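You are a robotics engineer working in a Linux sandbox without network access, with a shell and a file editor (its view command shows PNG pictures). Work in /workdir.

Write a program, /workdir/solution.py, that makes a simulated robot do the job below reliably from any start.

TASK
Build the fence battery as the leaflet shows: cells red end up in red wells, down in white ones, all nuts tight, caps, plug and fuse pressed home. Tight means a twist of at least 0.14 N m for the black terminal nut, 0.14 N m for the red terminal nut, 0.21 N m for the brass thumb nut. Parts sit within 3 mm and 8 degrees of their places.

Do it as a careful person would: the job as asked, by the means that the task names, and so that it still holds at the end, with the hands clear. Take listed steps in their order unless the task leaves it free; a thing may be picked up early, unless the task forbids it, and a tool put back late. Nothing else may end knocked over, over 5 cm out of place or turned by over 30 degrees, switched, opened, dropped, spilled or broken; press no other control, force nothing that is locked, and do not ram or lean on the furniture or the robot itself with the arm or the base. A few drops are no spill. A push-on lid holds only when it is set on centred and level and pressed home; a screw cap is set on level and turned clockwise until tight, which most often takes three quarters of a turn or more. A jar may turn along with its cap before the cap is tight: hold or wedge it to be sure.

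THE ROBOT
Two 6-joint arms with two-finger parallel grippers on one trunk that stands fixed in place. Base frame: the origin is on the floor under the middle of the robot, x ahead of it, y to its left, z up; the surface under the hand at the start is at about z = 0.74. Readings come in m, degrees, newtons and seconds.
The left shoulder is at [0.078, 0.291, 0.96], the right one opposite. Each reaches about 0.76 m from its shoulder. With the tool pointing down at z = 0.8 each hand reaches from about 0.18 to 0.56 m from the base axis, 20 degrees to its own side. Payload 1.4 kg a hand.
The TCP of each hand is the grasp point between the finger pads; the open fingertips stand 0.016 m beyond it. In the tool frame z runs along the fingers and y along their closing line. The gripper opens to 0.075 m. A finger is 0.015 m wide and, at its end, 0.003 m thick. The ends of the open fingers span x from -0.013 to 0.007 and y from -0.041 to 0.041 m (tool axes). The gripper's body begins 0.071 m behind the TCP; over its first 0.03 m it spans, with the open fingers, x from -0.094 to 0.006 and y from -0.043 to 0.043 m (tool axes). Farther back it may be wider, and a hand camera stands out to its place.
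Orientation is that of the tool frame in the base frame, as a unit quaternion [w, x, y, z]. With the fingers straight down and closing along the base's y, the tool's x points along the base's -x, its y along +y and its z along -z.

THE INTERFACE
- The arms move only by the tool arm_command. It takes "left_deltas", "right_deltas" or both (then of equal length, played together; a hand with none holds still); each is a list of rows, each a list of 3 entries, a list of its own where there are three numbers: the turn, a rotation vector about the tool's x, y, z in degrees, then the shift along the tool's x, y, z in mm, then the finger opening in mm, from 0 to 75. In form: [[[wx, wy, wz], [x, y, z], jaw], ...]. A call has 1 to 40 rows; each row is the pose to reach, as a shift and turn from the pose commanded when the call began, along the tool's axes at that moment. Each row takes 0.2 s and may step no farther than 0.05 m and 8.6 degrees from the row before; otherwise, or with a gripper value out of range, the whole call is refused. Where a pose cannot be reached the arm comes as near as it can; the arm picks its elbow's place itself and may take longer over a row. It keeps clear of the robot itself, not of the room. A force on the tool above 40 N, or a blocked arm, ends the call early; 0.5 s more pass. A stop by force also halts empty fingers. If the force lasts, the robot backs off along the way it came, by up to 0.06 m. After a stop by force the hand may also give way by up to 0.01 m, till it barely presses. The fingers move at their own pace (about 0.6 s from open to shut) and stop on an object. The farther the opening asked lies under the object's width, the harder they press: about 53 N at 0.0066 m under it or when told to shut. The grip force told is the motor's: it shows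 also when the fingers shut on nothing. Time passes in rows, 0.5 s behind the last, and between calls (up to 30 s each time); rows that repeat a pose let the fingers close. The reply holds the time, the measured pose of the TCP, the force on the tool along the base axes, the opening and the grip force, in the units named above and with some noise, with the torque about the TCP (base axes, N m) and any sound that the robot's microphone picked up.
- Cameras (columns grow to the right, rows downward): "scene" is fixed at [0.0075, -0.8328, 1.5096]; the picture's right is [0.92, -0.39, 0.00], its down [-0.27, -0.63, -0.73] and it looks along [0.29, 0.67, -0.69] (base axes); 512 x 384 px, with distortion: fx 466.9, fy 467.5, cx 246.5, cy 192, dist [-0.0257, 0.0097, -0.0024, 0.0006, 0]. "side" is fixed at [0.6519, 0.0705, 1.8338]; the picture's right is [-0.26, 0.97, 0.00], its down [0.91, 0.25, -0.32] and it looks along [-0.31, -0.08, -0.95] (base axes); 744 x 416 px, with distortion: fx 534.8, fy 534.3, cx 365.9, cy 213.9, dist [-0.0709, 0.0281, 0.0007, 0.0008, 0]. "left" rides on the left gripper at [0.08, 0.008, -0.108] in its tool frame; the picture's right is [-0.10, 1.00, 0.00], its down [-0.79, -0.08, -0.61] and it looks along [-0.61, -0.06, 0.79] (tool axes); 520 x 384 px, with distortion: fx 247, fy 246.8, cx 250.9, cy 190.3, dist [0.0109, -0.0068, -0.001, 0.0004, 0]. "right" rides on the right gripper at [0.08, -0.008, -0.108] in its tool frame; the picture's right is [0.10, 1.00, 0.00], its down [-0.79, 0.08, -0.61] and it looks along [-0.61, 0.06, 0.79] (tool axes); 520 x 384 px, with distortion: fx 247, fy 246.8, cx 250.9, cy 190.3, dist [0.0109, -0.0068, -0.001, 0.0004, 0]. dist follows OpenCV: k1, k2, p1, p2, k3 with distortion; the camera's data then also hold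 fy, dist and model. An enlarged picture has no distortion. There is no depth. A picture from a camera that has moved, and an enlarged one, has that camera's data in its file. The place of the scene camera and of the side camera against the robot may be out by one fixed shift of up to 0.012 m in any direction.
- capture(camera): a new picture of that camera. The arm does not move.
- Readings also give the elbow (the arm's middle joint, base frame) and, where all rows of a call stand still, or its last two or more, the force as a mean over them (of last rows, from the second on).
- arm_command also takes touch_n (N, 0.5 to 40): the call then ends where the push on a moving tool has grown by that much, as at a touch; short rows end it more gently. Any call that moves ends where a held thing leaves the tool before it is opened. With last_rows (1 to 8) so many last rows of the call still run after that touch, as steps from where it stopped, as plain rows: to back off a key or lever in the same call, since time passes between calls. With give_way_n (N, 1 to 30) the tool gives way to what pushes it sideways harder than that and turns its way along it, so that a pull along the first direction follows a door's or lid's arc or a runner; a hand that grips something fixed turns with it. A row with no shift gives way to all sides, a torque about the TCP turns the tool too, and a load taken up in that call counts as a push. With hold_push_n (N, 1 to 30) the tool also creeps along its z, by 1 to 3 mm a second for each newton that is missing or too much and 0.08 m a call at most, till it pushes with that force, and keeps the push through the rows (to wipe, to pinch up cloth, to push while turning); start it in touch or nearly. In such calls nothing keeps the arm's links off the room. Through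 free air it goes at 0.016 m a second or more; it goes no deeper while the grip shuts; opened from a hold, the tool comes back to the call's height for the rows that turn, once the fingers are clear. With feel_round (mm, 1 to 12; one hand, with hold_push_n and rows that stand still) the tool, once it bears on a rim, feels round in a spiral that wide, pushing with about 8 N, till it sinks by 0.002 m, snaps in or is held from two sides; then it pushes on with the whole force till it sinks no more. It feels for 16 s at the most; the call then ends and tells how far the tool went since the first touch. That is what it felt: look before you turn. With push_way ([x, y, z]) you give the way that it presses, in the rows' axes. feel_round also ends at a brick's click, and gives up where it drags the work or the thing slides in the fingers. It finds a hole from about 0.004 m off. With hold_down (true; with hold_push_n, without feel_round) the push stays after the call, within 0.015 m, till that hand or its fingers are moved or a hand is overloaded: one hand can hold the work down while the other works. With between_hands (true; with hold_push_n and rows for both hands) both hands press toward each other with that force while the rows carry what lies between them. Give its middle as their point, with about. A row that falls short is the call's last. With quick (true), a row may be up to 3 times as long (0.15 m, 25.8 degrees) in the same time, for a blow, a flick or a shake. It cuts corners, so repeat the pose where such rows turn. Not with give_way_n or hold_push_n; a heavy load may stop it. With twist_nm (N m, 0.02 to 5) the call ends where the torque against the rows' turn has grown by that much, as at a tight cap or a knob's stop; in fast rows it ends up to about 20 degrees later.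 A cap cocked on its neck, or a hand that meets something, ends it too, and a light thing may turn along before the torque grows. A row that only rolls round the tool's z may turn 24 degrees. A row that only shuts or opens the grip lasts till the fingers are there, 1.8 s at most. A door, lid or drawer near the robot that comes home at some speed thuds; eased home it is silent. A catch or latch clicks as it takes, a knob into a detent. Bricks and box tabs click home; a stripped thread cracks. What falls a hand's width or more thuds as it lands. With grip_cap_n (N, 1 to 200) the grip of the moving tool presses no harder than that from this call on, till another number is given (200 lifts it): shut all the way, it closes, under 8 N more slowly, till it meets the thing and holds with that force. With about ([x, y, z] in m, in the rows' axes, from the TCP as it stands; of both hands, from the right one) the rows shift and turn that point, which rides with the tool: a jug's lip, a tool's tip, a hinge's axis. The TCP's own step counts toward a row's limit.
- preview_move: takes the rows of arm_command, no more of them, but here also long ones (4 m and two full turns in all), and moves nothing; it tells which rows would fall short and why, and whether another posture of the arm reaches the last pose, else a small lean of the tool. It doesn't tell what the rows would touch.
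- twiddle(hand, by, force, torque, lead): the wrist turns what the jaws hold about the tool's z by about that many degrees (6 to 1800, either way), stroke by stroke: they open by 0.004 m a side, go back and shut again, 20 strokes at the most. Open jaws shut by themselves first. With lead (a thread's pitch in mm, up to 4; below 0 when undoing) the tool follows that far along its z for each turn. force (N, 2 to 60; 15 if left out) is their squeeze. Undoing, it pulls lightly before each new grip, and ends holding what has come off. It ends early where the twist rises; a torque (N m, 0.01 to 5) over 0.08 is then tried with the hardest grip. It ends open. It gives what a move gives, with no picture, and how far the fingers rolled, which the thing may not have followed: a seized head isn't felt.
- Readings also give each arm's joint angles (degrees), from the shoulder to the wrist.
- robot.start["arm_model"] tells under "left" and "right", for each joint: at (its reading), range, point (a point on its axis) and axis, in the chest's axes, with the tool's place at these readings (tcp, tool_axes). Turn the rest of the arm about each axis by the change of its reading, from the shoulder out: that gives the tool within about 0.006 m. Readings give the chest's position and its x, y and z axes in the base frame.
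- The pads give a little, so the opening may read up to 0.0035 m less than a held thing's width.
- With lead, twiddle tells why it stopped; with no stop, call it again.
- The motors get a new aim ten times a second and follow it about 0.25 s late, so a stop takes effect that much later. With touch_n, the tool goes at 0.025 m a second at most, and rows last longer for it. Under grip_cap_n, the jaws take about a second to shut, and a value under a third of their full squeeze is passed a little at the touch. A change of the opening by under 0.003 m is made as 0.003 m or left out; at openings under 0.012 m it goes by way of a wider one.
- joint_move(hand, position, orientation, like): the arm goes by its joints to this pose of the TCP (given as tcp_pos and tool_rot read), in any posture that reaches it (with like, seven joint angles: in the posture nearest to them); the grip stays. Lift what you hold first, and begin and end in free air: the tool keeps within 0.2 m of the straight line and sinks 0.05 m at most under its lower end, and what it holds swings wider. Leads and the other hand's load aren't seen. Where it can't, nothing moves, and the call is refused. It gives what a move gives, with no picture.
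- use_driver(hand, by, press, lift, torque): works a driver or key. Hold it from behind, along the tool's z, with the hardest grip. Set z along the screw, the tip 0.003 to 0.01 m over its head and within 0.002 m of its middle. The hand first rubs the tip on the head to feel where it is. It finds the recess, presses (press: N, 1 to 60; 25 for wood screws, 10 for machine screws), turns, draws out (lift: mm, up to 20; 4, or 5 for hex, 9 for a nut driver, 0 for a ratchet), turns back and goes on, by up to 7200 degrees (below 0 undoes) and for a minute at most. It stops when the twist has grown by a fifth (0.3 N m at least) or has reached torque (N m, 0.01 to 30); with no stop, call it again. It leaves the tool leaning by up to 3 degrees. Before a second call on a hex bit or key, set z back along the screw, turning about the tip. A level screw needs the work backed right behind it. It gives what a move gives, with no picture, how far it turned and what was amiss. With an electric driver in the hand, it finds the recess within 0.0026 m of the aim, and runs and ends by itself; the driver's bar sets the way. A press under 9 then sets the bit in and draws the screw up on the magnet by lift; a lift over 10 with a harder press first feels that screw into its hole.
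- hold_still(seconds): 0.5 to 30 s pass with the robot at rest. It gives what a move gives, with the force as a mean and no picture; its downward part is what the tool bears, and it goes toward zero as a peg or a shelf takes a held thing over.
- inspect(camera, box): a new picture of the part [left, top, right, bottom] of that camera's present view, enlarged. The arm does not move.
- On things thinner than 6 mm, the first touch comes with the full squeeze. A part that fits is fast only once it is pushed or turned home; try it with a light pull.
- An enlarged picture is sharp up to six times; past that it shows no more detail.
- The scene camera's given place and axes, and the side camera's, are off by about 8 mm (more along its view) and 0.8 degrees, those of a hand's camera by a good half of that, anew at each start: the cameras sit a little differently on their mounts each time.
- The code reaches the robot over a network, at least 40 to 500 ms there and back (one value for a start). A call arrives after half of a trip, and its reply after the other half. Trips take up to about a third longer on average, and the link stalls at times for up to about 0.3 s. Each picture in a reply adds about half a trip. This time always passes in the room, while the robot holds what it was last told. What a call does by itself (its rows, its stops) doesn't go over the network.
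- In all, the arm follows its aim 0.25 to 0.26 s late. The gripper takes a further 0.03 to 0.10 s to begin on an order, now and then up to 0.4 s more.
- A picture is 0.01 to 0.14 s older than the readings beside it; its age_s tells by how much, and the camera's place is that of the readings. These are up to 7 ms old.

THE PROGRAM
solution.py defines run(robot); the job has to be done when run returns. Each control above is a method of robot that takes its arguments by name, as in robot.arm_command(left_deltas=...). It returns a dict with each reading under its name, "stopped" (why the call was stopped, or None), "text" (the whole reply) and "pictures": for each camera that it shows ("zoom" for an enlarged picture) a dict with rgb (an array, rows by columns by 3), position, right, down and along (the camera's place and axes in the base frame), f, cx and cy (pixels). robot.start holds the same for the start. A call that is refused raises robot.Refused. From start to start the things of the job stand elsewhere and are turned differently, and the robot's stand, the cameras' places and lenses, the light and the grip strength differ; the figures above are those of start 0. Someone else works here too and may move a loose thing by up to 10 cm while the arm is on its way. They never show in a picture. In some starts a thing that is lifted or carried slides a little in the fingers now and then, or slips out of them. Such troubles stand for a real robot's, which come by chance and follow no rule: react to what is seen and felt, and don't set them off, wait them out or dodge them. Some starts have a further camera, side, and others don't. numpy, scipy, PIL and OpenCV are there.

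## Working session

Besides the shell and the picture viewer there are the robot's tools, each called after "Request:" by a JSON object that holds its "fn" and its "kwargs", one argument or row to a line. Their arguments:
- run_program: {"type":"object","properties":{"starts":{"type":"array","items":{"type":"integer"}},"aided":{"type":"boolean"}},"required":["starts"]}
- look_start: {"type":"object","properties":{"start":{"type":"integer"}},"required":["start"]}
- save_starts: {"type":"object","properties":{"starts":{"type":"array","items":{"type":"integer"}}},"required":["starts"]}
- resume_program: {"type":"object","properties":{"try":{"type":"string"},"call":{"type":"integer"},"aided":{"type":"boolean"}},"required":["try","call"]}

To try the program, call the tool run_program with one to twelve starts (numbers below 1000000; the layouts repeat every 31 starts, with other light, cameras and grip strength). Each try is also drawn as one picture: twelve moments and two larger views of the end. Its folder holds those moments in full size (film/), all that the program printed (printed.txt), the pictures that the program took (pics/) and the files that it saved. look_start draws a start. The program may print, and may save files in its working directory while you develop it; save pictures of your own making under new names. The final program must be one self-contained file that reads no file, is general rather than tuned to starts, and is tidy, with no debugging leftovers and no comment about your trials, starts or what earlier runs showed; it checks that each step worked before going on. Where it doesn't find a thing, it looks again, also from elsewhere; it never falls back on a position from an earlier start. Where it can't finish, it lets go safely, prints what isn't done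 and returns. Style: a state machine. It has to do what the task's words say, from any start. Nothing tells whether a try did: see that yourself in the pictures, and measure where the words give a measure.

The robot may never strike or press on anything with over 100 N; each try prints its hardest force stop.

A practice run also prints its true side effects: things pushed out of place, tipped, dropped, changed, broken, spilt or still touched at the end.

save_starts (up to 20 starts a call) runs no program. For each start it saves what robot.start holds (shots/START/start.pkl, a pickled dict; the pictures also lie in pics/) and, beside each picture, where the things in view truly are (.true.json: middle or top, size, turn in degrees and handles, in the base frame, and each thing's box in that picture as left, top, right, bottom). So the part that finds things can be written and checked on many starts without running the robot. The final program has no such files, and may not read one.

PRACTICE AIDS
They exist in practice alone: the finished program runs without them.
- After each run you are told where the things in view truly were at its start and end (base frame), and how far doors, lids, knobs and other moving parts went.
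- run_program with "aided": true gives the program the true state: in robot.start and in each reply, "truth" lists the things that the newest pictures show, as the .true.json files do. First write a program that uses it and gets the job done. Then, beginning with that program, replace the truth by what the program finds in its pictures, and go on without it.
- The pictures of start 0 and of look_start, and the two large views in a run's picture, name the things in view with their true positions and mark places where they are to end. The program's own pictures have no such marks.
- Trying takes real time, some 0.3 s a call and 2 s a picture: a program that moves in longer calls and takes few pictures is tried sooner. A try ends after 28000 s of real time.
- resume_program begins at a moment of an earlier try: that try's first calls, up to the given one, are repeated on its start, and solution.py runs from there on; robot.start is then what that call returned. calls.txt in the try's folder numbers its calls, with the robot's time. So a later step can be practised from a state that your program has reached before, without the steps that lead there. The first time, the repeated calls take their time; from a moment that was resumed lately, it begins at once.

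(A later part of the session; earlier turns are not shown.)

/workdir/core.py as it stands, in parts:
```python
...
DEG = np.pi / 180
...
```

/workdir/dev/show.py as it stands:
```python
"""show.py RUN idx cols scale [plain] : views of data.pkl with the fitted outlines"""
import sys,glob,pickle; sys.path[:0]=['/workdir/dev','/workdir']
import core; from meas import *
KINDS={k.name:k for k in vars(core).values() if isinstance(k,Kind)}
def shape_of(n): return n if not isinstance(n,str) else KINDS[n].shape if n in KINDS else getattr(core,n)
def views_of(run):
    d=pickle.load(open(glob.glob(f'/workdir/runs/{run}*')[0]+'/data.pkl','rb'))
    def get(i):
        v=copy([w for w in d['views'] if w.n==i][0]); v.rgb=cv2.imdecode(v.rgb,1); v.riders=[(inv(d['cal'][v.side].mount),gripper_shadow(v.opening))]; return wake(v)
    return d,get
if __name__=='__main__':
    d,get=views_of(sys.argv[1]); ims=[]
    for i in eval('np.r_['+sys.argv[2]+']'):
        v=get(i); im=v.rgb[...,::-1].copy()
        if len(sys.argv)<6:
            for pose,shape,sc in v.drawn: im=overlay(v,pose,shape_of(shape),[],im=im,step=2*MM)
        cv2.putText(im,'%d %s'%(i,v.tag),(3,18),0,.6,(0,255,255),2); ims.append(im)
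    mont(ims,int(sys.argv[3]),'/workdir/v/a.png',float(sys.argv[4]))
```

Request:
{"fn": "run_program", "kwargs": {
  "starts": [0,3,5,7,15,21]
}}

```text
start 0: the program ran to its end; ended at 1752 s after 930 calls; force stops 0; side effects: none; picture: runs/032_start0/film.png
truly, at the start (base frame, m): cell holder middle [0.402, -0.072, 0.806], turned -92.0 degrees; lithium cell middle [0.493, 0.124, 0.784], turned -90.0 degrees; lithium cell middle [0.428, 0.124, 0.784], turned 90.0 degrees; lithium cell middle [0.493, 0.186, 0.784], turned -90.0 degrees; lithium cell middle [0.428, 0.186, 0.784], turned 90.0 degrees; lithium cell middle [0.493, 0.248, 0.784], turned -90.0 degrees; lithium cell middle [0.428, 0.248, 0.784], turned 90.0 degrees; lithium cell middle [0.493, 0.31, 0.784], turned -90.0 degrees; lithium cell middle [0.428, 0.31, 0.784], turned 90.0 degrees; copper link plate middle [0.396, -0.312, 0.757], turned -87.0 degrees; copper link plate middle [0.37, -0.523, 0.755], turned -162.0 degrees; clear terminal guard middle [0.493, -0.368, 0.769], turned -87.0 degrees; black terminal nut middle [0.276, 0.323, 0.759], turned -156.0 degrees; red terminal nut middle [0.343, 0.248, 0.759], turned -90.0 degrees; brass thumb nut middle [0.306, -0.261, 0.756], turned 15.0 degrees; white stud cap middle [0.32, -0.404, 0.758], turned -87.0 degrees
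truly, at the end (base frame, m): cell holder middle [0.402, -0.072, 0.806], turned -92.0 degrees; lithium cell middle [0.493, 0.124, 0.784], turned -90.0 degrees; lithium cell middle [0.428, 0.124, 0.784], turned 90.0 degrees; lithium cell middle [0.493, 0.186, 0.784], turned -90.0 degrees; lithium cell middle [0.428, 0.186, 0.784], turned 90.0 degrees; lithium cell middle [0.493, 0.248, 0.784], turned -90.0 degrees; lithium cell middle [0.428, 0.248, 0.784], turned 90.0 degrees; lithium cell middle [0.493, 0.31, 0.784], turned -90.0 degrees; lithium cell middle [0.428, 0.31, 0.784], turned 90.0 degrees; copper link plate middle [0.396, -0.312, 0.757], turned -87.0 degrees; copper link plate middle [0.37, -0.523, 0.755], turned -162.0 degrees; clear terminal guard middle [0.493, -0.368, 0.769], turned -87.0 degrees; black terminal nut middle [0.276, 0.323, 0.759], turned -156.0 degrees; red terminal nut middle [0.336, -0.167, 0.807], turned 162.0 degrees; brass thumb nut middle [0.306, -0.261, 0.756], turned 15.0 degrees; white stud cap middle [0.32, -0.404, 0.758], turned -87.0 degrees
Trouble: the fingers did not get round the plug
Trouble: the fingers did not get round the red terminal nut
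Trouble: the red terminal nut does not go down its thread
Trouble: the red terminal nut does not go down its thread
Trouble: the red terminal nut does not go down its thread
Trouble: the red terminal nut does not go down its thread
Trouble: the red terminal nut does not go down its thread
Trouble: the red terminal nut does not go down its thread
Trouble: the red terminal nut does not go down its thread
Trouble: the red terminal nut does not go down its thread
Trouble: the red terminal nut does not go down its thread
Not done: red terminal nut

start 3: the program ran to its end; ended at 1055 s after 520 calls; force stops 0; side effects: none; picture: runs/032_start3/film.png
truly, at the start (base frame, m): cell holder middle [0.499, -0.034, 0.806], turned -91.0 degrees; lithium cell middle [0.646, 0.172, 0.784], turned -91.0 degrees; lithium cell middle [0.581, 0.173, 0.784], turned 89.0 degrees; lithium cell middle [0.647, 0.234, 0.784], turned -91.0 degrees; lithium cell middle [0.582, 0.235, 0.784], turned 89.0 degrees; lithium cell middle [0.649, 0.295, 0.784], turned -91.0 degrees; lithium cell middle [0.584, 0.297, 0.784], turned 89.0 degrees; lithium cell middle [0.65, 0.357, 0.784], turned -91.0 degrees; lithium cell middle [0.585, 0.359, 0.784], turned 89.0 degrees; copper link plate middle [0.543, -0.27, 0.757], turned -90.0 degrees; copper link plate middle [0.543, -0.39, 0.757], turned -90.0 degrees; clear terminal guard middle [0.638, -0.33, 0.769], turned -90.0 degrees; black terminal nut middle [0.469, 0.37, 0.759], turned -123.0 degrees; red terminal nut middle [0.499, 0.299, 0.759], turned -91.0 degrees; brass thumb nut middle [0.463, -0.234, 0.756], turned -90.0 degrees; white stud cap middle [0.464, -0.393, 0.758], turned 75.0 degrees
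truly, at the end (base frame, m): cell holder middle [0.499, -0.034, 0.806], turned -91.0 degrees; lithium cell middle [0.646, 0.172, 0.784], turned -91.0 degrees; lithium cell middle [0.581, 0.173, 0.784], turned 89.0 degrees; lithium cell middle [0.647, 0.234, 0.784], turned -91.0 degrees; lithium cell middle [0.582, 0.235, 0.784], turned 89.0 degrees; lithium cell middle [0.649, 0.295, 0.784], turned -91.0 degrees; lithium cell middle [0.584, 0.297, 0.784], turned 89.0 degrees; lithium cell middle [0.65, 0.357, 0.784], turned -91.0 degrees; lithium cell middle [0.585, 0.359, 0.784], turned 89.0 degrees; copper link plate middle [0.543, -0.27, 0.757], turned -90.0 degrees; copper link plate middle [0.543, -0.39, 0.757], turned -90.0 degrees; clear terminal guard middle [0.638, -0.33, 0.769], turned -90.0 degrees; black terminal nut middle [0.469, 0.37, 0.759], turned -123.0 degrees; red terminal nut middle [0.499, 0.299, 0.759], turned -91.0 degrees; brass thumb nut middle [0.463, -0.234, 0.756], turned -90.0 degrees; white stud cap middle [0.464, -0.393, 0.758], turned 75.0 degrees
Trouble: the fuse did not go into its place
Trouble: the fuse is not where it was seen
Trouble: the fingers did not close on the fuse as they should
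Trouble: the fuse could not be pressed home
Trouble: the fuse is not where it was seen
Trouble: the fuse is not where it was seen
Trouble: the fingers did not close on the fuse as they should
Trouble: the fuse could not be pressed home
Trouble: the fuse is not where it was seen
Trouble: the fuse is not where it was seen
Not done: fuse; plug; red terminal nut

start 5: the program ran to its end; ended at 916 s after 457 calls; force stops 0; side effects: none; picture: runs/032_start5/film.png
truly, at the start (base frame, m): cell holder middle [0.32, -0.181, 0.806], turned -81.0 degrees; lithium cell middle [0.493, 0.024, 0.784], turned -90.0 degrees; lithium cell middle [0.428, 0.024, 0.784], turned 90.0 degrees; lithium cell middle [0.493, 0.086, 0.784], turned -90.0 degrees; lithium cell middle [0.428, 0.086, 0.784], turned 90.0 degrees; lithium cell middle [0.493, 0.148, 0.784], turned -90.0 degrees; lithium cell middle [0.428, 0.148, 0.784], turned 90.0 degrees; lithium cell middle [0.493, 0.21, 0.784], turned -90.0 degrees; lithium cell middle [0.428, 0.21, 0.784], turned 90.0 degrees; copper link plate middle [0.393, -0.42, 0.757], turned -90.0 degrees; copper link plate middle [0.393, -0.54, 0.757], turned -90.0 degrees; clear terminal guard middle [0.488, -0.48, 0.769], turned -90.0 degrees; black terminal nut middle [0.343, 0.21, 0.759], turned -90.0 degrees; red terminal nut middle [0.343, 0.148, 0.759], turned -90.0 degrees; brass thumb nut middle [0.284, -0.39, 0.756], turned 13.0 degrees; white stud cap middle [0.275, -0.568, 0.758], turned -116.0 degrees
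truly, at the end (base frame, m): cell holder middle [0.319, -0.181, 0.806], turned -81.0 degrees; lithium cell middle [0.493, 0.024, 0.784], turned -90.0 degrees; lithium cell middle [0.428, 0.024, 0.784], turned 90.0 degrees; lithium cell middle [0.493, 0.086, 0.784], turned -90.0 degrees; lithium cell middle [0.428, 0.086, 0.784], turned 90.0 degrees; lithium cell middle [0.493, 0.148, 0.784], turned -90.0 degrees; lithium cell middle [0.428, 0.148, 0.784], turned 90.0 degrees; lithium cell middle [0.493, 0.21, 0.784], turned -90.0 degrees; lithium cell middle [0.428, 0.21, 0.784], turned 90.0 degrees; copper link plate middle [0.393, -0.42, 0.757], turned -90.0 degrees; copper link plate middle [0.393, -0.54, 0.757], turned -90.0 degrees; clear terminal guard middle [0.488, -0.48, 0.769], turned -90.0 degrees; black terminal nut middle [0.343, 0.21, 0.759], turned -90.0 degrees; red terminal nut middle [0.273, -0.287, 0.813], turned -144.0 degrees; brass thumb nut middle [0.284, -0.39, 0.756], turned 13.0 degrees; white stud cap middle [0.275, -0.568, 0.758], turned -116.0 degrees
Trouble: the fuse does not sit in its place
Trouble: the plug is not where it was seen
Trouble: the red terminal nut is not where it was seen
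Trouble: no arm can take the red terminal nut where it lies
Trouble: no arm can take the red terminal nut where it lies
Trouble: no arm can take the red terminal nut where it lies
Trouble: no arm can take the red terminal nut where it lies
Trouble: no arm can take the red terminal nut where it lies
Trouble: no arm can take the red terminal nut where it lies
Trouble: no arm can take the red terminal nut where it lies
Trouble: no arm can take the red terminal nut where it lies
Trouble: no arm can take the red terminal nut where it lies
Not done: red terminal nut

start 7: the program ran to its end; ended at 1611 s after 945 calls; force stops 0; side effects: none; picture: runs/032_start7/film.png
truly, at the start (base frame, m): cell holder middle [0.48, -0.177, 0.806], turned -88.0 degrees; lithium cell middle [0.595, 0.025, 0.784], turned -89.0 degrees; lithium cell middle [0.53, 0.024, 0.784], turned 91.0 degrees; lithium cell middle [0.594, 0.087, 0.784], turned -89.0 degrees; lithium cell middle [0.529, 0.086, 0.784], turned 91.0 degrees; lithium cell middle [0.594, 0.149, 0.784], turned -89.0 degrees; lithium cell middle [0.529, 0.148, 0.784], turned 91.0 degrees; lithium cell middle [0.593, 0.211, 0.784], turned -89.0 degrees; lithium cell middle [0.528, 0.21, 0.784], turned 91.0 degrees; copper link plate middle [0.493, -0.42, 0.757], turned -90.0 degrees; copper link plate middle [0.493, -0.54, 0.757], turned -90.0 degrees; clear terminal guard middle [0.588, -0.48, 0.769], turned -90.0 degrees; black terminal nut middle [0.402, 0.239, 0.759], turned 5.0 degrees; red terminal nut middle [0.444, 0.148, 0.759], turned -89.0 degrees; brass thumb nut middle [0.413, -0.384, 0.756], turned -90.0 degrees; white stud cap middle [0.374, -0.527, 0.758], turned -44.0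 degrees
truly, at the end (base frame, m): cell holder middle [0.479, -0.178, 0.806], turned -88.0 degrees; lithium cell middle [0.595, 0.025, 0.784], turned -89.0 degrees; lithium cell middle [0.53, 0.024, 0.784], turned 91.0 degrees; lithium cell middle [0.594, 0.087, 0.784], turned -89.0 degrees; lithium cell middle [0.529, 0.086, 0.784], turned 91.0 degrees; lithium cell middle [0.594, 0.149, 0.784], turned -89.0 degrees; lithium cell middle [0.529, 0.148, 0.784], turned 91.0 degrees; lithium cell middle [0.593, 0.211, 0.784], turned -89.0 degrees; lithium cell middle [0.528, 0.21, 0.784], turned 91.0 degrees; copper link plate middle [0.493, -0.42, 0.757], turned -90.0 degrees; copper link plate middle [0.493, -0.54, 0.757], turned -90.0 degrees; clear terminal guard middle [0.588, -0.48, 0.769], turned -90.0 degrees; black terminal nut middle [0.402, 0.239, 0.759], turned 5.0 degrees; red terminal nut middle [0.42, -0.277, 0.813], turned -137.0 degrees; brass thumb nut middle [0.413, -0.384, 0.756], turned -90.0 degrees; white stud cap middle [0.374, -0.527, 0.758], turned -44.0 degrees
Trouble: the fuse does not sit in its place
Trouble: the fuse does not sit in its place
Trouble: the fuse does not sit in its place
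Trouble: the red terminal nut is not where it was seen
Trouble: the red terminal nut is not where it was seen
Trouble: the red terminal nut is not where it was seen
Trouble: the red terminal nut is not where it was seen
Trouble: no arm can take the red terminal nut where it lies
Trouble: no arm can take the red terminal nut where it lies
Trouble: no arm can take the red terminal nut where it lies
Trouble: no arm can take the red terminal nut where it lies
Trouble: no arm can take the red terminal nut where it lies
Trouble: no arm can take the red terminal nut where it lies
Not done: red terminal nut

start 15: the program ran to its end; ended at 562 s after 297 calls; force stops 0; side effects: none; picture: runs/032_start15/film.png
truly, at the start (base frame, m): cell holder middle [0.491, -0.192, 0.806], turned -91.0 degrees; lithium cell middle [0.582, 0.021, 0.784], turned -96.0 degrees; lithium cell middle [0.517, 0.028, 0.784], turned 84.0 degrees; lithium cell middle [0.588, 0.083, 0.784], turned -96.0 degrees; lithium cell middle [0.523, 0.089, 0.784], turned 84.0 degrees; lithium cell middle [0.594, 0.145, 0.784], turned -96.0 degrees; lithium cell middle [0.529, 0.151, 0.784], turned 84.0 degrees; lithium cell middle [0.6, 0.206, 0.784], turned -96.0 degrees; lithium cell middle [0.535, 0.213, 0.784], turned 84.0 degrees; copper link plate middle [0.483, -0.434, 0.757], turned -91.0 degrees; copper link plate middle [0.48, -0.554, 0.757], turned -91.0 degrees; clear terminal guard middle [0.587, -0.556, 0.768], turned -99.0 degrees; black terminal nut middle [0.451, 0.221, 0.759], turned -96.0 degrees; red terminal nut middle [0.445, 0.16, 0.759], turned -96.0 degrees; brass thumb nut middle [0.403, -0.396, 0.756], turned -91.0 degrees; white stud cap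 middle [0.384, -0.548, 0.758], turned 40.0 degrees
truly, at the end (base frame, m): cell holder middle [0.491, -0.192, 0.806], turned -91.0 degrees; lithium cell middle [0.582, 0.021, 0.784], turned -96.0 degrees; lithium cell middle [0.517, 0.028, 0.784], turned 84.0 degrees; lithium cell middle [0.588, 0.083, 0.784], turned -96.0 degrees; lithium cell middle [0.523, 0.089, 0.784], turned 84.0 degrees; lithium cell middle [0.594, 0.145, 0.784], turned -96.0 degrees; lithium cell middle [0.529, 0.151, 0.784], turned 84.0 degrees; lithium cell middle [0.6, 0.206, 0.784], turned -96.0 degrees; lithium cell middle [0.535, 0.213, 0.784], turned 84.0 degrees; copper link plate middle [0.483, -0.434, 0.757], turned -91.0 degrees; copper link plate middle [0.48, -0.554, 0.757], turned -91.0 degrees; clear terminal guard middle [0.587, -0.556, 0.768], turned -99.0 degrees; black terminal nut middle [0.451, 0.221, 0.759], turned -96.0 degrees; red terminal nut middle [0.445, 0.16, 0.759], turned -96.0 degrees; brass thumb nut middle [0.403, -0.396, 0.756], turned -91.0 degrees; white stud cap middle [0.384, -0.548, 0.758], turned 40.0 degrees
Trouble: the fuse did not go into its place
Trouble: the fuse is not where it was seen
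Trouble: the fuse is not where it was seen
Trouble: no arm can take the fuse where it lies
Trouble: no arm can take the fuse where it lies
Trouble: no arm can take the fuse where it lies
Trouble: no arm can take the fuse where it lies
Trouble: no arm can take the fuse where it lies
Trouble: no arm can take the fuse where it lies
Trouble: no arm can take the fuse where it lies
Not done: fuse; plug; red terminal nut

start 21: the program ran to its end; ended at 621 s after 278 calls; force stops 0; side effects: none; picture: runs/032_start21/film.png
truly, at the start (base frame, m): cell holder middle [0.49, -0.122, 0.806], turned -88.0 degrees; lithium cell middle [0.594, 0.076, 0.784], turned -91.0 degrees; lithium cell middle [0.529, 0.077, 0.784], turned 89.0 degrees; lithium cell middle [0.595, 0.138, 0.784], turned -91.0 degrees; lithium cell middle [0.53, 0.139, 0.784], turned 89.0 degrees; lithium cell middle [0.595, 0.2, 0.784], turned -91.0 degrees; lithium cell middle [0.53, 0.201, 0.784], turned 89.0 degrees; lithium cell middle [0.596, 0.262, 0.784], turned -91.0 degrees; lithium cell middle [0.531, 0.263, 0.784], turned 89.0 degrees; copper link plate middle [0.489, -0.358, 0.757], turned -92.0 degrees; copper link plate middle [0.485, -0.477, 0.757], turned -92.0 degrees; clear terminal guard middle [0.582, -0.421, 0.769], turned -92.0 degrees; black terminal nut middle [0.362, 0.284, 0.759], turned 125.0 degrees; red terminal nut middle [0.445, 0.202, 0.759], turned -91.0 degrees; brass thumb nut middle [0.392, -0.337, 0.756], turned -7.0 degrees; white stud cap middle [0.386, -0.465, 0.758], turned 151.0 degrees
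truly, at the end (base frame, m): cell holder middle [0.49, -0.122, 0.806], turned -88.0 degrees; lithium cell middle [0.594, 0.076, 0.784], turned -91.0 degrees; lithium cell middle [0.529, 0.077, 0.784], turned 89.0 degrees; lithium cell middle [0.595, 0.138, 0.784], turned -91.0 degrees; lithium cell middle [0.53, 0.139, 0.784], turned 89.0 degrees; lithium cell middle [0.595, 0.2, 0.784], turned -91.0 degrees; lithium cell middle [0.53, 0.201, 0.784], turned 89.0 degrees; lithium cell middle [0.596, 0.262, 0.784], turned -91.0 degrees; lithium cell middle [0.531, 0.263, 0.784], turned 89.0 degrees; copper link plate middle [0.489, -0.358, 0.757], turned -92.0 degrees; copper link plate middle [0.485, -0.477, 0.757], turned -92.0 degrees; clear terminal guard middle [0.582, -0.421, 0.769], turned -92.0 degrees; black terminal nut middle [0.362, 0.284, 0.759], turned 125.0 degrees; red terminal nut middle [0.445, 0.202, 0.759], turned -91.0 degrees; brass thumb nut middle [0.392, -0.337, 0.756], turned -7.0 degrees; white stud cap middle [0.386, -0.465, 0.758], turned 151.0 degrees
Trouble: the fuse did not go into its place
Trouble: the fuse is not where it was seen
Trouble: no arm can take the fuse where it lies
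Trouble: no arm can take the fuse where it lies
Trouble: no arm can take the fuse where it lies
Trouble: no arm can take the fuse where it lies
Trouble: no arm can take the fuse where it lies
Trouble: no arm can take the fuse where it lies
Trouble: no arm can take the fuse where it lies
Trouble: no arm can take the fuse where it lies
Not done: fuse; plug; red terminal nut
```

```bash
cd /workdir; sed -n '/== choose fuse/,$p' runs/032_start0/log.txt | cut -c1-200 | grep -v "^  learn\|^  part" | head -150
```

```text
== choose fuse call 66 t 92 cpu 68
== survey fuse call 66 t 92 cpu 68
  locate cpu 26.7
== choose fuse call 111 t 188 cpu 99
== approach fuse call 111 t 188 cpu 99
  plan fuse left final cost 0.4 tilt 10 open 48 rel 42 head 2>0 sweep 0 hold 16.2
  sight 51 0.66 (fit 0.66) [ 1.3 -0.4  4.5 -0.2 -0.8 -0.4]
== grasp fuse call 114 t 220 cpu 100
  glide [-0.7  1.5 -1.9 -0.1  0.2  0.1] F [ 1.4  0.1 -0.9]
  sight 52 0.70 (fit 0.77) [-0.2  1.   1.   0.4 -0.7  0.4]
  shut 28.1 52N [ 0.  -0.1  0.  -0.  -0.  -0. ]
  glide [ 1.8 -1.1  1.6 -0.  -0.3 -0.1] F [0.7 0.7 0.3]
  inhand 53 0.48 0.54 n116 [ 0.2  0.1  0.8 -0.   2.1  0.3] y 0.1 open 28.1
== insert fuse call 122 t 239 cpu 100
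  holder 54 0.68 n1261 [1.2 1.7 0.1 0.  0.1 0.3]
  inhand 55 0.61 0.63 n118 [-0.2 -0.   0.8 -0.   0.8 -0.2] y 0.0 open 28.1
  AIM [-0.3 -3.7 37.4 -0.6  0.3 -0.3] F [-0.2 -0.2  1.1]
  holder 56 0.68 n1177 [-1.2 -1.   0.3  0.1  0.  -0.2]
  inhand 57 0.76 0.74 n90 [-0.2  0.3  0.7 -0.   0.6 -0.1] y 0.3 open 28.1
  AIM [ 1.6  0.7 20.5 -0.2  0.8  0.3] F [-0.2  0.3 -0.6]
  holder 58 0.68 n1052 [-0.1  0.1  0.1  0.1  0.  -0. ]
  inhand 59 0.61 0.56 n99 [-0.  -0.3  0.   0.1 -0.   0.1] y 0.0 open 28.1
  AIM [ 0.7 -0.4  9.1  0.  -0.  -0.2] F [ 2.1 -2.4  2. ]
== seat fuse call 133 t 257 cpu 101
== press fuse call 134 t 262 cpu 101
  holder 60 0.68 n1030 [ 0.2  0.1 -0.7  0.1  0.   0. ]
  inhand 61 0.70 0.66 n82 [ 0.1 -0.   0.   0.   0.2  0.1] y 0.0 open 28.1
  AIM [ 0.7  0.   5.9 -0.3 -0.  -0.2] F [ 1.3 -0.5  3.7]
    ! 137 266.9 ['heard: snap']
  PRESS [(array([-0.1, -0.3,  2.1]), True)]
  holder 62 0.69 n984 [-0.7  0.  -0.4  0.2  0.1 -0.1]
  inhand 63 0.81 0.71 n77 [ 0.1 -0.  -0.1 -0.   0.  -0. ] y -0.0 open 28.1
  AIM [ 0.6  0.2 -0.3 -0.  -0.  -0.1] F [-0.1 -0.3  2.1]
  PULL True [(array([ 0.5, -0.6,  1.5]), array([ 0.4,  0.5, -2.9])), (array([ 0.8, -0.3,  1. ]), array([ 0.5, -0.9, -0.6]))]
== release fuse call 141 t 274 cpu 102
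  glide [ 0.  -0.1 -0.1 -0.1 -0.   0. ] F [-0.7  1.1 -0.7]
== check fuse call 144 t 280 cpu 102
  holder 64 0.68 n1299 [ 0.1 -0.5  0.4  0.1  0.  -0.1]
  sight 65 0.62 (fit 0.63) [-2.3 -0.4  1.9  0.1  0.1 -0.3]
  RESTING [-0.9 -0.   1.9 -0.1  0.  -0.2]
== choose plug call 146 t 280 cpu 102
== approach plug call 146 t 280 cpu 102
  plan plug left via cost 1.1 tilt 36 open 44 rel 38 head -88>-100 sweep 0 hold 17.3
  sight 66 0.55 (fit 0.64) [-2.3  1.9  2.6  1.2  0.  -0.6]
== grasp plug call 149 t 288 cpu 103
  glide [-3.3  2.3 14.6  0.8  0.1 -0. ] F [ 0.3 -0.3  0.2]
  sight 67 0.54 (fit 0.60) [ 0.4 -0.6  1.1 -0.3  0.  -0.4]
TROUBLE the fingers did not get round the plug
== recover plug call 155 t 295 cpu 103
  anchor left adrift False [ 3.8 -7.6 -2.5 -1.3 -0.4  0.1] dt 1.0
  glide [ -0.2  -2.9 -19.9   0.4   0.2   0.2] F [-0.1  1.1  0.6]
== choose plug call 158 t 299 cpu 103
== approach plug call 158 t 299 cpu 103
  plan plug left via cost 1.2 tilt 37 open 44 rel 38 head -89>-100 sweep 0 hold 17.3
  anchor right adrift False [ 32.7  28.9 -13.4   0.4   0.   10.3] dt 17.9
  sight 68 0.60 (fit 0.65) [-0.2  0.4 -1.1 -2.2 -0.  -0. ]
== grasp plug call 162 t 302 cpu 104
  glide [ 0.8 -3.4 -3.4  2.8 -2.3 -0.1] F [-1.2  1.8  4.7]
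  sight 69 0.60 (fit 0.62) [-0.1 -0.4 -0.5 -1.  -0.   0.1]
  shut 22.3 53N [-2.  -0.3 -0.8  0.1  0.1  0.3]
  glide [  0.7  -8.7 -17.1   2.8  -3.7  -0.2] F [-0.4  0.6 -0.9]
  inhand 70 0.68 0.65 n129 [-0.  -0.1  0.4 -0.1  0.6  0.1] y -0.1 open 22.3
== set_down plug call 171 t 314 cpu 104
  inhand 71 0.67 0.66 n126 [ 0.6  0.1 -1.1 -0.   2.   0. ] y -0.0 open 22.3
  glide [  0.1 -14.    0.9  -0.3  -2.5  -0.1] F [-1.6  4.4 11.1]
  glide [ -0.7  -8.8 -10.9   3.1  -4.1  -0.5] F [-0.8  0.  -1. ]
== choose plug call 179 t 337 cpu 104
== approach plug call 179 t 337 cpu 104
  plan plug right final cost 0.3 tilt 11 open 44 rel 38 head 70>40 sweep 0 hold 15.2
  sight 72 0.51 (fit 0.53) [ 4.1 -1.5  0.2  0.4  2.6  0. ]
== grasp plug call 182 t 350 cpu 105
  glide [-0.1  1.6  2.4  0.5 -0.1  0. ] F [-0.7  0.2  0.3]
  sight 73 0.46 (fit 0.47) [-2.9  0.9  0.5 -0.  -0.  -0. ]
  shut 22.4 52N [ 0.4 -0.1  0.   0.   0.  -0.1]
  glide [ 0.  -0.9 -4.3 -0.5  0.2  0. ] F [-0.1 -1.7 -0.2]
  inhand 74 0.50 0.50 n111 [ 0.2  0.3  0.4 -0.1  0.7  0. ] y 0.3 open 22.4
== insert plug call 191 t 372 cpu 105
  holder 75 0.68 n1288 [-0.1  0.7 -0.3  0.1  0.   0.1]
  inhand 76 0.55 0.55 n109 [-0.  -0.   0.1 -0.   0.4  0. ] y 0.2 open 22.4
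  AIM [ 0.8 -2.2 34.9 -0.8  0.2 -0.1] F [-0.2  0.1  0.8]
  holder 77 0.67 n1243 [ 0.1 -0.2 -0.7  0.1  0.  -0. ]
  inhand 78 0.61 0.61 n108 [ 0.4 -0.  -0.1  0.   0.8 -0. ] y 0.2 open 22.4
  AIM [-1.2 -1.3 20.6 -0.8  0.8  0.1] F [ 0.  -0.2  0.9]
  holder 79 0.69 n1196 [-0.3  0.  -0.3 -0.  -0.   0.1]
  inhand 80 0.58 0.59 n94 [ 0.7  0.  -0.8  0.   0.6 -0. ] y 0.3 open 22.4
  AIM [-0.4 -0.2  7.  -0.2  0.5  0.1] F [-0.7 -0.1 -0.7]
== seat plug call 202 t 390 cpu 107
== press plug call 203 t 394 cpu 107
  holder 81 0.69 n1162 [ 0.2 -0.7 -0.7  0.   0.1 -0.2]
  inhand 82 0.56 0.56 n93 [ 0.1 -0.   0.2 -0.   0.6  0. ] y 0.2 open 22.4
  AIM [ 0.3  0.5  1.3 -0.4  0.4  0.1] F [-0.5  0.1  3.6]
    ! 206 399.3 ['heard: snap']
  PRESS [(array([0.1, 2.5, 1.4]), True)]
  holder 83 0.69 n1165 [-0.2  0.3 -1.1 -0.   0.   0.1]
  inhand 84 0.59 0.57 n94 [ 0.8  0.  -0.6 -0.1  1.8  0. ] y 0.2 open 22.4
  AIM [-0.1  0.1  0.5 -1.1  1.3  0.1] F [0.1 2.5 1.4]
  PULL True [(array([0.3, 0.9, 0.5]), array([ 0.9,  0.1, -2.5])), (array([0.6, 0.3, 0.5]), array([-1. , -0.2, -1. ]))]
== release plug call 210 t 406 cpu 107
  glide [ 1.2 -0.4 -0.7 -0.   0.1  0. ] F [ 2.4  0.5 -0.4]
== check plug call 213 t 413 cpu 107
  holder 85 0.68 n1432 [ 0.3  0.1 -0.3  0.   0.1 -0.1]
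  sight 86 0.53 (fit 0.55) [-0.5 -0.3 -0.4 -1.2  1.4  0. ]
  RESTING [-0.2  0.1 -0.1 -2.3  2.6  0.4]
== choose red terminal nut call 215 t 413 cpu 108
== approach red terminal nut call 215 t 413 cpu 108
  plan red terminal nut left final cost 0.9 tilt 20 open 47 rel 41 head 10>-60 sweep 0 hold 7.4
  sight 87 0.69 (fit 0.75) [ 2.6  0.6  3.   0.  -0.1 -0. ]
== grasp red terminal nut call 218 t 421 cpu 108
  glide [ 3.4 -7.2  3.2  3.5 -4.1 -0.3] F [-0.2 -0.5 -0.3]
  sight 88 0.72 (fit 0.73) [-0.3  0.   0.1 -0.   0.   0. ]
TROUBLE the fingers did not get round the red terminal nut
== recover red terminal nut call 224 t 437 cpu 108
  anchor left adrift False [ 3.   7.7  1.3 -2.8  1.8  1.1] dt 0.9
  glide [ 6.3 -1.2  3.7 -0.2 -0.9  0. ] F [-1.4  0.2  0.2]
== choose red terminal nut call 227 t 443 cpu 108
== approach red terminal nut call 227 t 443 cpu 108
  plan red terminal nut left final cost 0.6 tilt 20 open 47 rel 41 head -10>-60 sweep 0 hold 3.9
  sight 89 0.71 (fit 0.75) [-0.2  0.2  0.2  0.  -0.   0. ]
== grasp red terminal nut call 229 t 445 cpu 108
  glide [ 2.7 -0.3  1.3 -0.1 -0.2  0. ] F [ 0.2 -0.1  0.6]
  sight 90 0.70 (fit 0.71) [-0.1 -0.2  0.  -0.   0.   0. ]
  shut 25.3 53N [ 0.1  0.2  0.1 -0.  -0.   0.1]
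  glide [ 2.8 -0.6  1.   0.1 -0.2 -0. ] F [-0.7  0.2 -0.4]
  inhand 91 0.76 0.74 n96 [-0.2 -0.1 -0.4 -0.3  0.1  0.1] y -0.1 open 25.3
== insert red terminal nut call 238 t 467 cpu 108
  holder 92 0.59 n833 [ 3.3  0.8  1.1 -0.1 -0.   0.4]
  inhand 93 0.66 0.60 n95 [-0.   0.  -0.1 -0.1 -0.2  0. ] y -0.1 open 25.3
  AIM [-5.8 -2.3 28.3  0.2  0.2 -0.5] F [ 2.7 -6.2 -0.1]
  holder 94 0.60 n840 [-3.1 -1.2  0.5 -0.1  0.  -0.3]
  inhand 95 0.66 0.57 n98 [ 0.  0. -0.  0.  0. -0.] y -0.1 open 25.3
  AIM [ 4.9 -1.1 26.5 -0.6 -0.4  0.3] F [-1.7  2.2 -0.2]
  holder 96 0.60 n810 [-0.1 -0.4  0.7 -0.  -0.1 -0.1]
  inhand 97 0.69 0.69 n99 [-0.  -0.  -0.  -0.  -0.3  0. ] y -0.1 open 25.3
  AIM [-0.  -0.3  7.2 -0.1  0.1 -0.1] F [ 0.6 -1.4  0.4]
== seat red terminal nut call 251 t 493 cpu 109
== release red terminal nut call 252 t 497 cpu 110
  glide [ 2.3 -2.8  7.  -0.9 -0.5  0.1] F [-3.4  5.9 -0.8]
== screw red terminal nut call 255 t 504 cpu 110
  plan red terminal nut right turn cost 2.6 tilt 10 open 41 rel 0 head 70>120 sweep 190 hold 2.7
  anchor right adrift False [-4.3  3.4 -2.1  0.8  0.4  0.2] dt 93.9
  sight 98 0.61 (fit 0.51) [-0.5  0.8 -0.2 -0.  -0.  -0. ]
  glide [-0.2 -0.1  0.2  0.   0.1 -0.1] F [-0.3  0.3  0. ]
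  sight 99 0.66 (fit 0.69) [-0.1 -0.2 -0.7  0.   0.   0. ]
== run_down red terminal nut call 262 t 525 cpu 110
  holder 100 0.59 n1220 [-0.3  0.3 -0.7  0.1  0.   0.1]
  sight 101 0.66 (fit 0.68) [-0.  0. -0. -0.  0. -0.]
  RESTING [-0.4  0.4  6.6 -0.1 -0.  -0.1]
  shut 25.7 25N [-0.  -0.1  0.2 -0.1 -0.  -0.1]
  TURN h 6.6 ang 189 tw -0.05 [ 0.1 -1.4  5.9  0.   0.5] F [2.  1.8 1.1] open 25.7 drift [-0.2  0.2  0.5]
== run_down red terminal nut call 267 t 539 cpu 111
```

```bash
cd /workdir && cat > dev/calls.py <<'E'
from show import *
d,get=views_of(sys.argv[1]); t0,t1=map(float,sys.argv[2:4]); np.set_printoptions(precision=1)
for c in d['calls']:
    if t0<=c['t']<=t1: print('%.1f'%c['t'],c['side'],c['n'],c['ok'],'goal',c['goal']/DEG,'aim-goal',(c['aim']-c['goal'])/DEG,'q-goal',(c['q']-c['goal'])/DEG,'F',c['F'],'op %.1f'%c['opening'])
E
python3 dev/calls.py 032_start0 278 340; python3 dev/calls.py 032_start0 413 447
```

```text
280.4 left 15 True goal [50.4 36.3 83.6 48.6 99.3 49.9] aim-goal [ 0.  -0.3 -0.3  0.   0.   0. ] q-goal [-0.  -0.1  0.2 -0.2 -0.   0. ] F [-0.7  1.1 -0.7] op 42.0
282.7 right 1 True goal [-40.5 -13.3 117.6  70.2  88.6 -18.4] aim-goal [ 0.1  0.5 -0.8 -0.4 -0.4 -0.3] q-goal [-11.2  -0.1  -4.1   3.8  -0.3  -1.9] F [-0.4  0.1  0.1] op 75.0
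288.2 left 24 True goal [ 67.7  56.2  80.1  74.7 102.7 -17. ] aim-goal [ 0.1  0.7  0.7 -0.6  0.5 -0.3] q-goal [ 0.  -0.3  0.1  0.5  0.   0.1] F [ 0.  -0.1  1.3] op 45.1
290.2 left 12 True goal [ 68.2  58.   80.1  74.1 103.1 -16.8] aim-goal [ 0.  -0.2 -0.1  0.   0.   0. ] q-goal [ 0.4  0.1 -1.1  0.5 -0.1  0.5] F [ 0.4 -0.7  0.1] op 45.1
291.2 left 11 True goal [ 68.2  58.   80.1  74.1 103.1 -16.8] aim-goal [ 0.  -0.2 -0.1  0.   0.   0. ] q-goal [ 0.3  0.1 -1.1  0.5 -0.   0.5] F [ 0.  -0.8  0.6] op 45.1
292.5 left 16 True goal [ 68.3  61.2  79.6  71.3 103.1 -16.7] aim-goal [ 0.  -0.2 -0.   0.   0.   0. ] q-goal [ 0.3 -1.9  0.7  2.1  0.   0.4] F [ 0.3 -0.3  0.2] op 45.1
294.1 left 11 True goal [ 68.4  60.7  80.   71.  103.1 -17.1] aim-goal [ 0.  -0.2 -0.   0.   0.   0. ] q-goal [ 0.3 -1.8 -0.7  1.6  0.5  0.8] F [0.1 1.5 1.4] op 45.1
295.2 left 11 True goal [ 68.4  60.7  80.   71.  103.1 -17.1] aim-goal [ 0.  -0.1 -0.   0.   0.   0. ] q-goal [ 0.2 -1.9  2.   0.9  0.6  0.8] F [ 0.8 -3.6 -1.6] op 45.1
297.5 left 3 True goal [ 68.4  60.7  80.   71.  103.1 -17.1] aim-goal [ 0.  -0.1 -0.   0.   0.   0. ] q-goal [ 0.1 -1.1  0.1  0.7  0.4  0.7] F [-0.8  2.5  1.1] op 45.1
299.0 left 16 True goal [ 68.5  56.2  80.3  75.  103.6 -16.4] aim-goal [ 0. -0. -0.  0.  0.  0.] q-goal [ 0.2  3.6 -1.7 -1.4 -0.2  0.2] F [-0.1  1.1  0.6] op 45.1
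301.4 right 1 True goal [-40.5 -13.3 117.6  70.2  88.6 -18.4] aim-goal [ 0.1  0.4 -0.7 -0.3 -0.3 -0.3] q-goal [ 0.1  0.8 -1.4  0.4 -0.6 -0.8] F [ 1.5 -1.   1.1] op 75.0
302.4 left 3 True goal [ 68.3  56.   80.4  75.4 103.2 -17.1] aim-goal [-0.1 -0.9  0.3  0.6 -0.6 -0.5] q-goal [ 0.3  3.8 -1.8 -1.8  0.3  1. ] F [ 0.   2.1 -0.4] op 45.1
304.3 left 12 True goal [ 68.1  55.4  83.2  71.1 102.6 -17.8] aim-goal [ 0.  -0.  -0.1  0.   0.   0. ] q-goal [ 0.7  5.1 -3.9 -0.4  1.5  2. ] F [-0.2  0.9  0.4] op 45.1
305.2 left 11 True goal [ 68.1  55.4  83.2  71.1 102.6 -17.8] aim-goal [ 0.  -0.1 -0.   0.   0.   0. ] q-goal [ 0.7  5.1 -2.3 -1.1  1.6  2. ] F [ 1.1 -2.5 -0.8] op 45.1
306.7 left 16 True goal [ 68.1  58.5  83.   68.2 102.6 -17.8] aim-goal [ 0.  -0.2 -0.   0.   0.   0. ] q-goal [ 1.   3.2 -3.7  2.7  2.3  2.6] F [-1.2  1.8  4.7] op 45.1
308.0 left 11 True goal [ 68.   57.6  84.1  67.  102.2 -18.1] aim-goal [ 0.  -0.2 -0.   0.   0.   0. ] q-goal [ 1.1  4.1 -4.9  3.9  2.6  3. ] F [-1.1  1.3  4.8] op 45.1
308.9 left 11 True goal [ 68.   57.6  84.1  67.  102.2 -18.1] aim-goal [ 0.  -0.3 -0.   0.   0.   0. ] q-goal [ 1.1  4.1 -4.9  3.9  2.6  3. ] F [-0.4  0.9  4.8] op 45.1
310.4 left 3 True goal [ 68.   57.6  84.1  67.  102.2 -18.1] aim-goal [ 0.  -0.3 -0.   0.   0.   0. ] q-goal [ 1.3  4.3 -5.   4.   2.3  3.3] F [-0.9  1.8  3.9] op 22.3
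314.1 left 15 True goal [ 69.3  57.7  79.6  74.7 104.5 -14.8] aim-goal [ 0.  -0.3  0.   0.   0.   0. ] q-goal [ 1.6  6.  -5.7  1.9  2.9  3.8] F [-0.4  0.6 -0.9] op 22.3
320.3 left 25 True goal [ 20.9   5.8 151.4  10.7  38.5 -74.4] aim-goal [-0.1  0.7  0.7 -0.6 -0.6 -0.1] q-goal [ 5.9 -0.5  3.6 -9.9  6.3  6.7] F [-0.6 -0.6  1.4] op 22.3
323.8 left 12 True goal [ 19.8  10.8 152.4   5.5  36.4 -75.7] aim-goal [ 0.  -0.3  0.   0.   0.   0. ] q-goal [  5.2  -0.3   3.5 -10.1   6.3   5.8] F [-1.1  0.1  0.4] op 22.3
326.8 left 11 True goal [ 19.8  10.8 152.4   5.5  36.4 -75.7] aim-goal [ 0.  -0.2 -0.1  0.   0.   0. ] q-goal [ 4.9  0.   3.3 -9.8  6.2  5.5] F [ 1.2 -0.3 -0.7] op 22.3
330.9 left 17 True goal [ 19.8  16.1 153.2  -0.7  36.4 -75.6] aim-goal [ 0.  -0.1 -0.1  0.2  0.6 -0. ] q-goal [ 3.9 -1.1  2.4 -8.6  1.4  6.1] F [-1.6  4.4 11.1] op 22.3
332.0 left 2 True goal [ 23.7  14.9 155.6  -9.3  37.8 -69.5] aim-goal [ 0.1 -1.2  0.5 -0.6  0.6  0.5] q-goal [ 2.8 -2.1  2.3 -5.1  3.5  5.2] F [-0.9 15.2 22.5] op 22.3
333.5 left 3 True goal [ 23.7  14.9 155.6  -9.3  37.8 -69.5] aim-goal [ 0.1 -1.2  0.5 -0.6  0.6  0.5] q-goal [ 4.9 -0.2  2.4 -8.8  6.1  5.4] F [0.1 2.1 3.7] op 38.4
337.0 left 14 True goal [ 28.5   5.2 156.5  -6.9  43.8 -64.3] aim-goal [ 0.  -0.3 -0.3  0.   0.   0. ] q-goal [ 5.3  1.4  1.9 -7.7  6.2  3.3] F [-0.8  0.  -1. ] op 38.4
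417.9 right 16 True goal [-40.5 -13.3 117.6  70.2  88.6 -18.4] aim-goal [-0.1 -0.9  0.5  0.6 -0.6 -0.5] q-goal [ 0.4 -0.6  0.  -0.3  0.3  0.3] F [ 1.9 -1.6  1.8] op 38.4
420.8 left 11 True goal [ 11.5   8.7 140.2  10.6  95.7  20.3] aim-goal [ 0.1  0.6  0.4 -0.6  0.6  0.5] q-goal [ 4.6 -2.1  2.6 -2.9  5.1  2.7] F [-0.3 -0.1  1.4] op 47.4
424.3 left 12 True goal [ 11.3  10.9 140.4   8.1  95.7  20.1] aim-goal [ 0.  -0.3 -0.3  0.   0.   0. ] q-goal [ 4.5 -1.9  2.5 -3.5  5.4  2.5] F [ 1.5 -0.4 -0.5] op 47.4
427.2 left 11 True goal [ 11.3  10.9 140.4   8.1  95.7  20.1] aim-goal [ 0.  -0.2 -0.5  0.   0.   0. ] q-goal [ 4.5 -1.8  2.3 -3.6  5.5  2.6] F [ 0.4 -0.4 -0.7] op 47.4
430.9 left 15 True goal [ 11.4  15.1 141.8   2.5  95.8  20.2] aim-goal [ 0.  -0.2 -0.6  0.   0.   0. ] q-goal [ 4.2 -1.5  2.2 -3.7  5.3  2.2] F [-0.2 -0.5 -0.3] op 47.4
434.1 left 11 True goal [ 11.4  15.  141.8   2.6  95.7  20.2] aim-goal [ 0.  -0.2 -0.6  0.   0.   0. ] q-goal [ 4.2 -1.6  2.  -3.6  5.4  2.3] F [1.2 0.1 0.6] op 47.4
437.1 left 11 True goal [ 11.4  15.  141.8   2.6  95.7  20.2] aim-goal [ 0.  -0.1 -0.7  0.   0.   0. ] q-goal [ 4.  -1.5  2.  -3.7  5.3  2. ] F [-0.5  0.2 -0.9] op 47.4
439.3 left 3 True goal [ 11.4  15.  141.8   2.6  95.7  20.2] aim-goal [ 0.  -0.1 -0.7  0.   0.   0. ] q-goal [ 0.3 -0.9  0.1 -0.5  0.5  0.6] F [-2.8  0.   0.8] op 47.4
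443.0 left 15 True goal [ 11.6   9.  140.1   9.   96.2  20.7] aim-goal [ 0.  -0.  -0.9  0.   0.   0. ] q-goal [ 0.  -0.1 -0.9  0.1 -0.   0.1] F [-1.4  0.2  0.2] op 47.4
445.0 left 5 True goal [  9.9   8.2 140.   10.3  88.5  -0.1] aim-goal [-0.1 -0.9 -1.2  0.6 -0.6 -0.5] q-goal [ 0.1  0.1 -0.8 -0.3  0.1 -0. ] F [ 0.7 -0.8 -1.6] op 47.4
```

```bash
cd /workdir && sed -n '/== run_down red terminal nut call 267/,$p' runs/032_start0/log.txt | cut -c1-200 | grep "TURN\|TROUBLE\|!" | head -40
```

```text
  TURN h 6.3 ang 189 tw -0.05 [-0.2 -1.5  5.6 -0.5  0.7] F [ 0.8  0.3 -0.5] open 26.0 drift [-0.  -0.9  0.3]
  TURN h 5.7 ang 189 tw -0.08 [ 0.3 -2.4  5.  -0.6  1.1] F [ 1.3 -0.8 -1.1] open 25.8 drift [ 0.3 -1.4  0. ]
  TURN h 5.4 ang 189 tw -0.05 [ 0.2 -0.9  4.5 -0.2  0.4] F [3.9 1.9 0.6] open 25.7 drift [ 0.3 -1.   0. ]
  TURN h 4.9 ang 189 tw -0.10 [ 0.  -0.8  4.5  0.   0.6] F [2.  1.8 3.2] open 25.8 drift [ 0.5 -1.2 -0.1]
  TURN h 4.4 ang 189 tw -0.07 [ 0.5 -1.8  4.  -0.1  0.8] F [1.3 1.2 1.9] open 25.8 drift [ 0.3 -1.6 -0.5]
  TURN h 3.9 ang 189 tw -0.04 [ 0.  -1.   3.1 -0.5  0.7] F [2.4 1.7 0.9] open 25.7 drift [ 0.2 -1.3 -0.8]
  TURN h 3.5 ang 189 tw -0.03 [ 0.6 -1.8  3.  -0.2  1.2] F [2.3 1.  1.7] open 25.8 drift [ 0.6 -0.9  0.2]
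  TURN h 2.8 ang 189 tw -0.07 [ 0.1 -0.8  2.2  0.2  0.8] F [2.6 1.7 0.9] open 26.0 drift [ 0.1 -0.7 -0.1]
  TURN h 2.4 ang 189 tw -0.06 [ 0.1 -1.   1.6  0.2  0.8] F [ 1.3  1.1 -0.2] open 25.7 drift [-0.2 -0.4 -0.3]
  TURN h 3.3 ang 189 tw -0.04 [ 0.4 -2.   2.7 -0.5  0.8] F [ 1.9  1.2 -0.1] open 25.8 drift [ 0.4 -0.5 -0.6]
    ! 321 688.9 ['stopped in row 18 (right hand): the torque grew by the amount asked; the commanded pose is now the measured one']
  TURN h 1.3 ang 122 tw inf [ 1.2 -0.5  0.9 -0.4 -0.6] F [0.1 0.  0.9] open 26.2 drift [ 0.7 -0.3  0.1]
  TURN h 1.0 ang 27 tw 0.10 [ 0.   1.8  1.   0.1 -0.1] F [-1.5 -0.4  2.9] open 25.7 drift [ 0.5 -0.9 -0.5]
    ! 334 713.5 ['stopped in row 3 (right hand): the torque grew by the amount asked; the commanded pose is now the measured one']
  TURN h 0.9 ang 3 tw inf [-0.3  0.2  1.  -0.2 -0. ] F [-0.1  0.2  1. ] open 25.7 drift [ 0.4 -0.5 -0.2]
  TURN h 0.9 ang 26 tw 0.12 [-0.5  2.3  0.9  0.1  0.3] F [-0.5 -0.7  1.6] open 25.7 drift [ 0.3 -0.4 -0.5]
    ! 347 735.8 ['stopped in row 2 (right hand): the torque grew by the amount asked; the commanded pose is now the measured one']
  TURN h 2.8 ang 3 tw inf [-0.5  1.   2.9 -0.   0.1] F [-1.   2.1  0.2] open 25.8 drift [ 0.4 -0.7 -1.6]
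  TURN h 3.2 ang 26 tw 0.08 [0.2 2.6 3.2 0.1 0.1] F [-0.7  0.2  2.6] open 25.7 drift [ 0.8 -0.9 -1.4]
    ! 360 758.1 ['stopped in row 3 (right hand): the torque grew by the amount asked; the commanded pose is now the measured one']
  TURN h 0.9 ang 3 tw inf [-0.1  0.2  1.  -0.2 -0.1] F [0.2 0.5 1.8] open 25.8 drift [-0.  -0.6 -0.5]
  TURN h 1.0 ang 26 tw 0.08 [-0.2  3.1  1.2  0.3  0.2] F [0.2 0.1 0.5] open 25.7 drift [ 0.  -1.2 -0.9]
TROUBLE the red terminal nut does not go down its thread
    ! 386 805.6 ['stopped in row 3 (right hand): the torque grew by the amount asked; the commanded pose is now the measured one']
  TURN h 0.9 ang 3 tw inf [-0.7  1.1  0.8  0.1  0.3] F [0.1 0.4 0.4] open 25.7 drift [0.3 0.3 0.5]
  TURN h 3.3 ang 27 tw 0.11 [ 0.2  2.6  3.5  0.4 -0.1] F [ 0.   0.1 -0.4] open 25.7 drift [ 0.4  0.1 -0.7]
    ! 400 830.7 ['stopped in row 3 (right hand): the torque grew by the amount asked; the commanded pose is now the measured one']
  TURN h 1.0 ang 3 tw inf [-0.4  0.3  1.1 -0.1  0.1] F [ 0.7 -0.3  0.9] open 25.8 drift [ 0.1 -0.6  0.6]
  TURN h 2.5 ang 26 tw 0.10 [0.2 2.3 2.6 0.1 0. ] F [-0.8 -0.5  0.2] open 25.7 drift [ 0.5 -0.5 -0.6]
    ! 413 853.0 ['stopped in row 3 (right hand): the torque grew by the amount asked; the commanded pose is now the measured one']
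  TURN h 0.9 ang 2 tw inf [-0.   0.2  1.1 -0.2 -0.1] F [-0.5 -0.2  0.9] open 25.8 drift [ 0.6 -0.7 -0.2]
  TURN h 0.9 ang 26 tw 0.13 [ 0.1  2.2  1.   0.2 -0. ] F [-1.3 -1.4  0.4] open 25.7 drift [ 0.8 -0.5 -0. ]
    ! 426 875.0 ['stopped in row 3 (right hand): the torque grew by the amount asked; the commanded pose is now the measured one']
  TURN h 1.1 ang 3 tw inf [-0.3  0.7  1.1 -0.1 -0. ] F [-0.9  0.  -0.5] open 25.7 drift [ 0.4 -0.2 -0.9]
  TURN h 1.0 ang 27 tw 0.10 [ 0.   0.3  1.  -0.3 -0.2] F [0.3 0.1 3.6] open 25.7 drift [ 0.  -1.1 -1.8]
TROUBLE the red terminal nut does not go down its thread
    ! 450 916.4 ['stopped in row 3 (right hand): the torque grew by the amount asked; the commanded pose is now the measured one']
  TURN h 1.0 ang 3 tw inf [-0.6  1.4  0.9 -0.   0.2] F [-0.7  0.7  0.5] open 25.7 drift [-0.1  0.2 -0.7]
  TURN h 1.0 ang 26 tw 0.08 [-0.2  2.   1.1  0.2  0.2] F [-2.8 -0.4  0.8] open 25.7 drift [-0.3  0.1 -0.7]
    ! 463 938.6 ['stopped in row 3 (right hand): the torque grew by the amount asked; the commanded pose is now the measured one']
```

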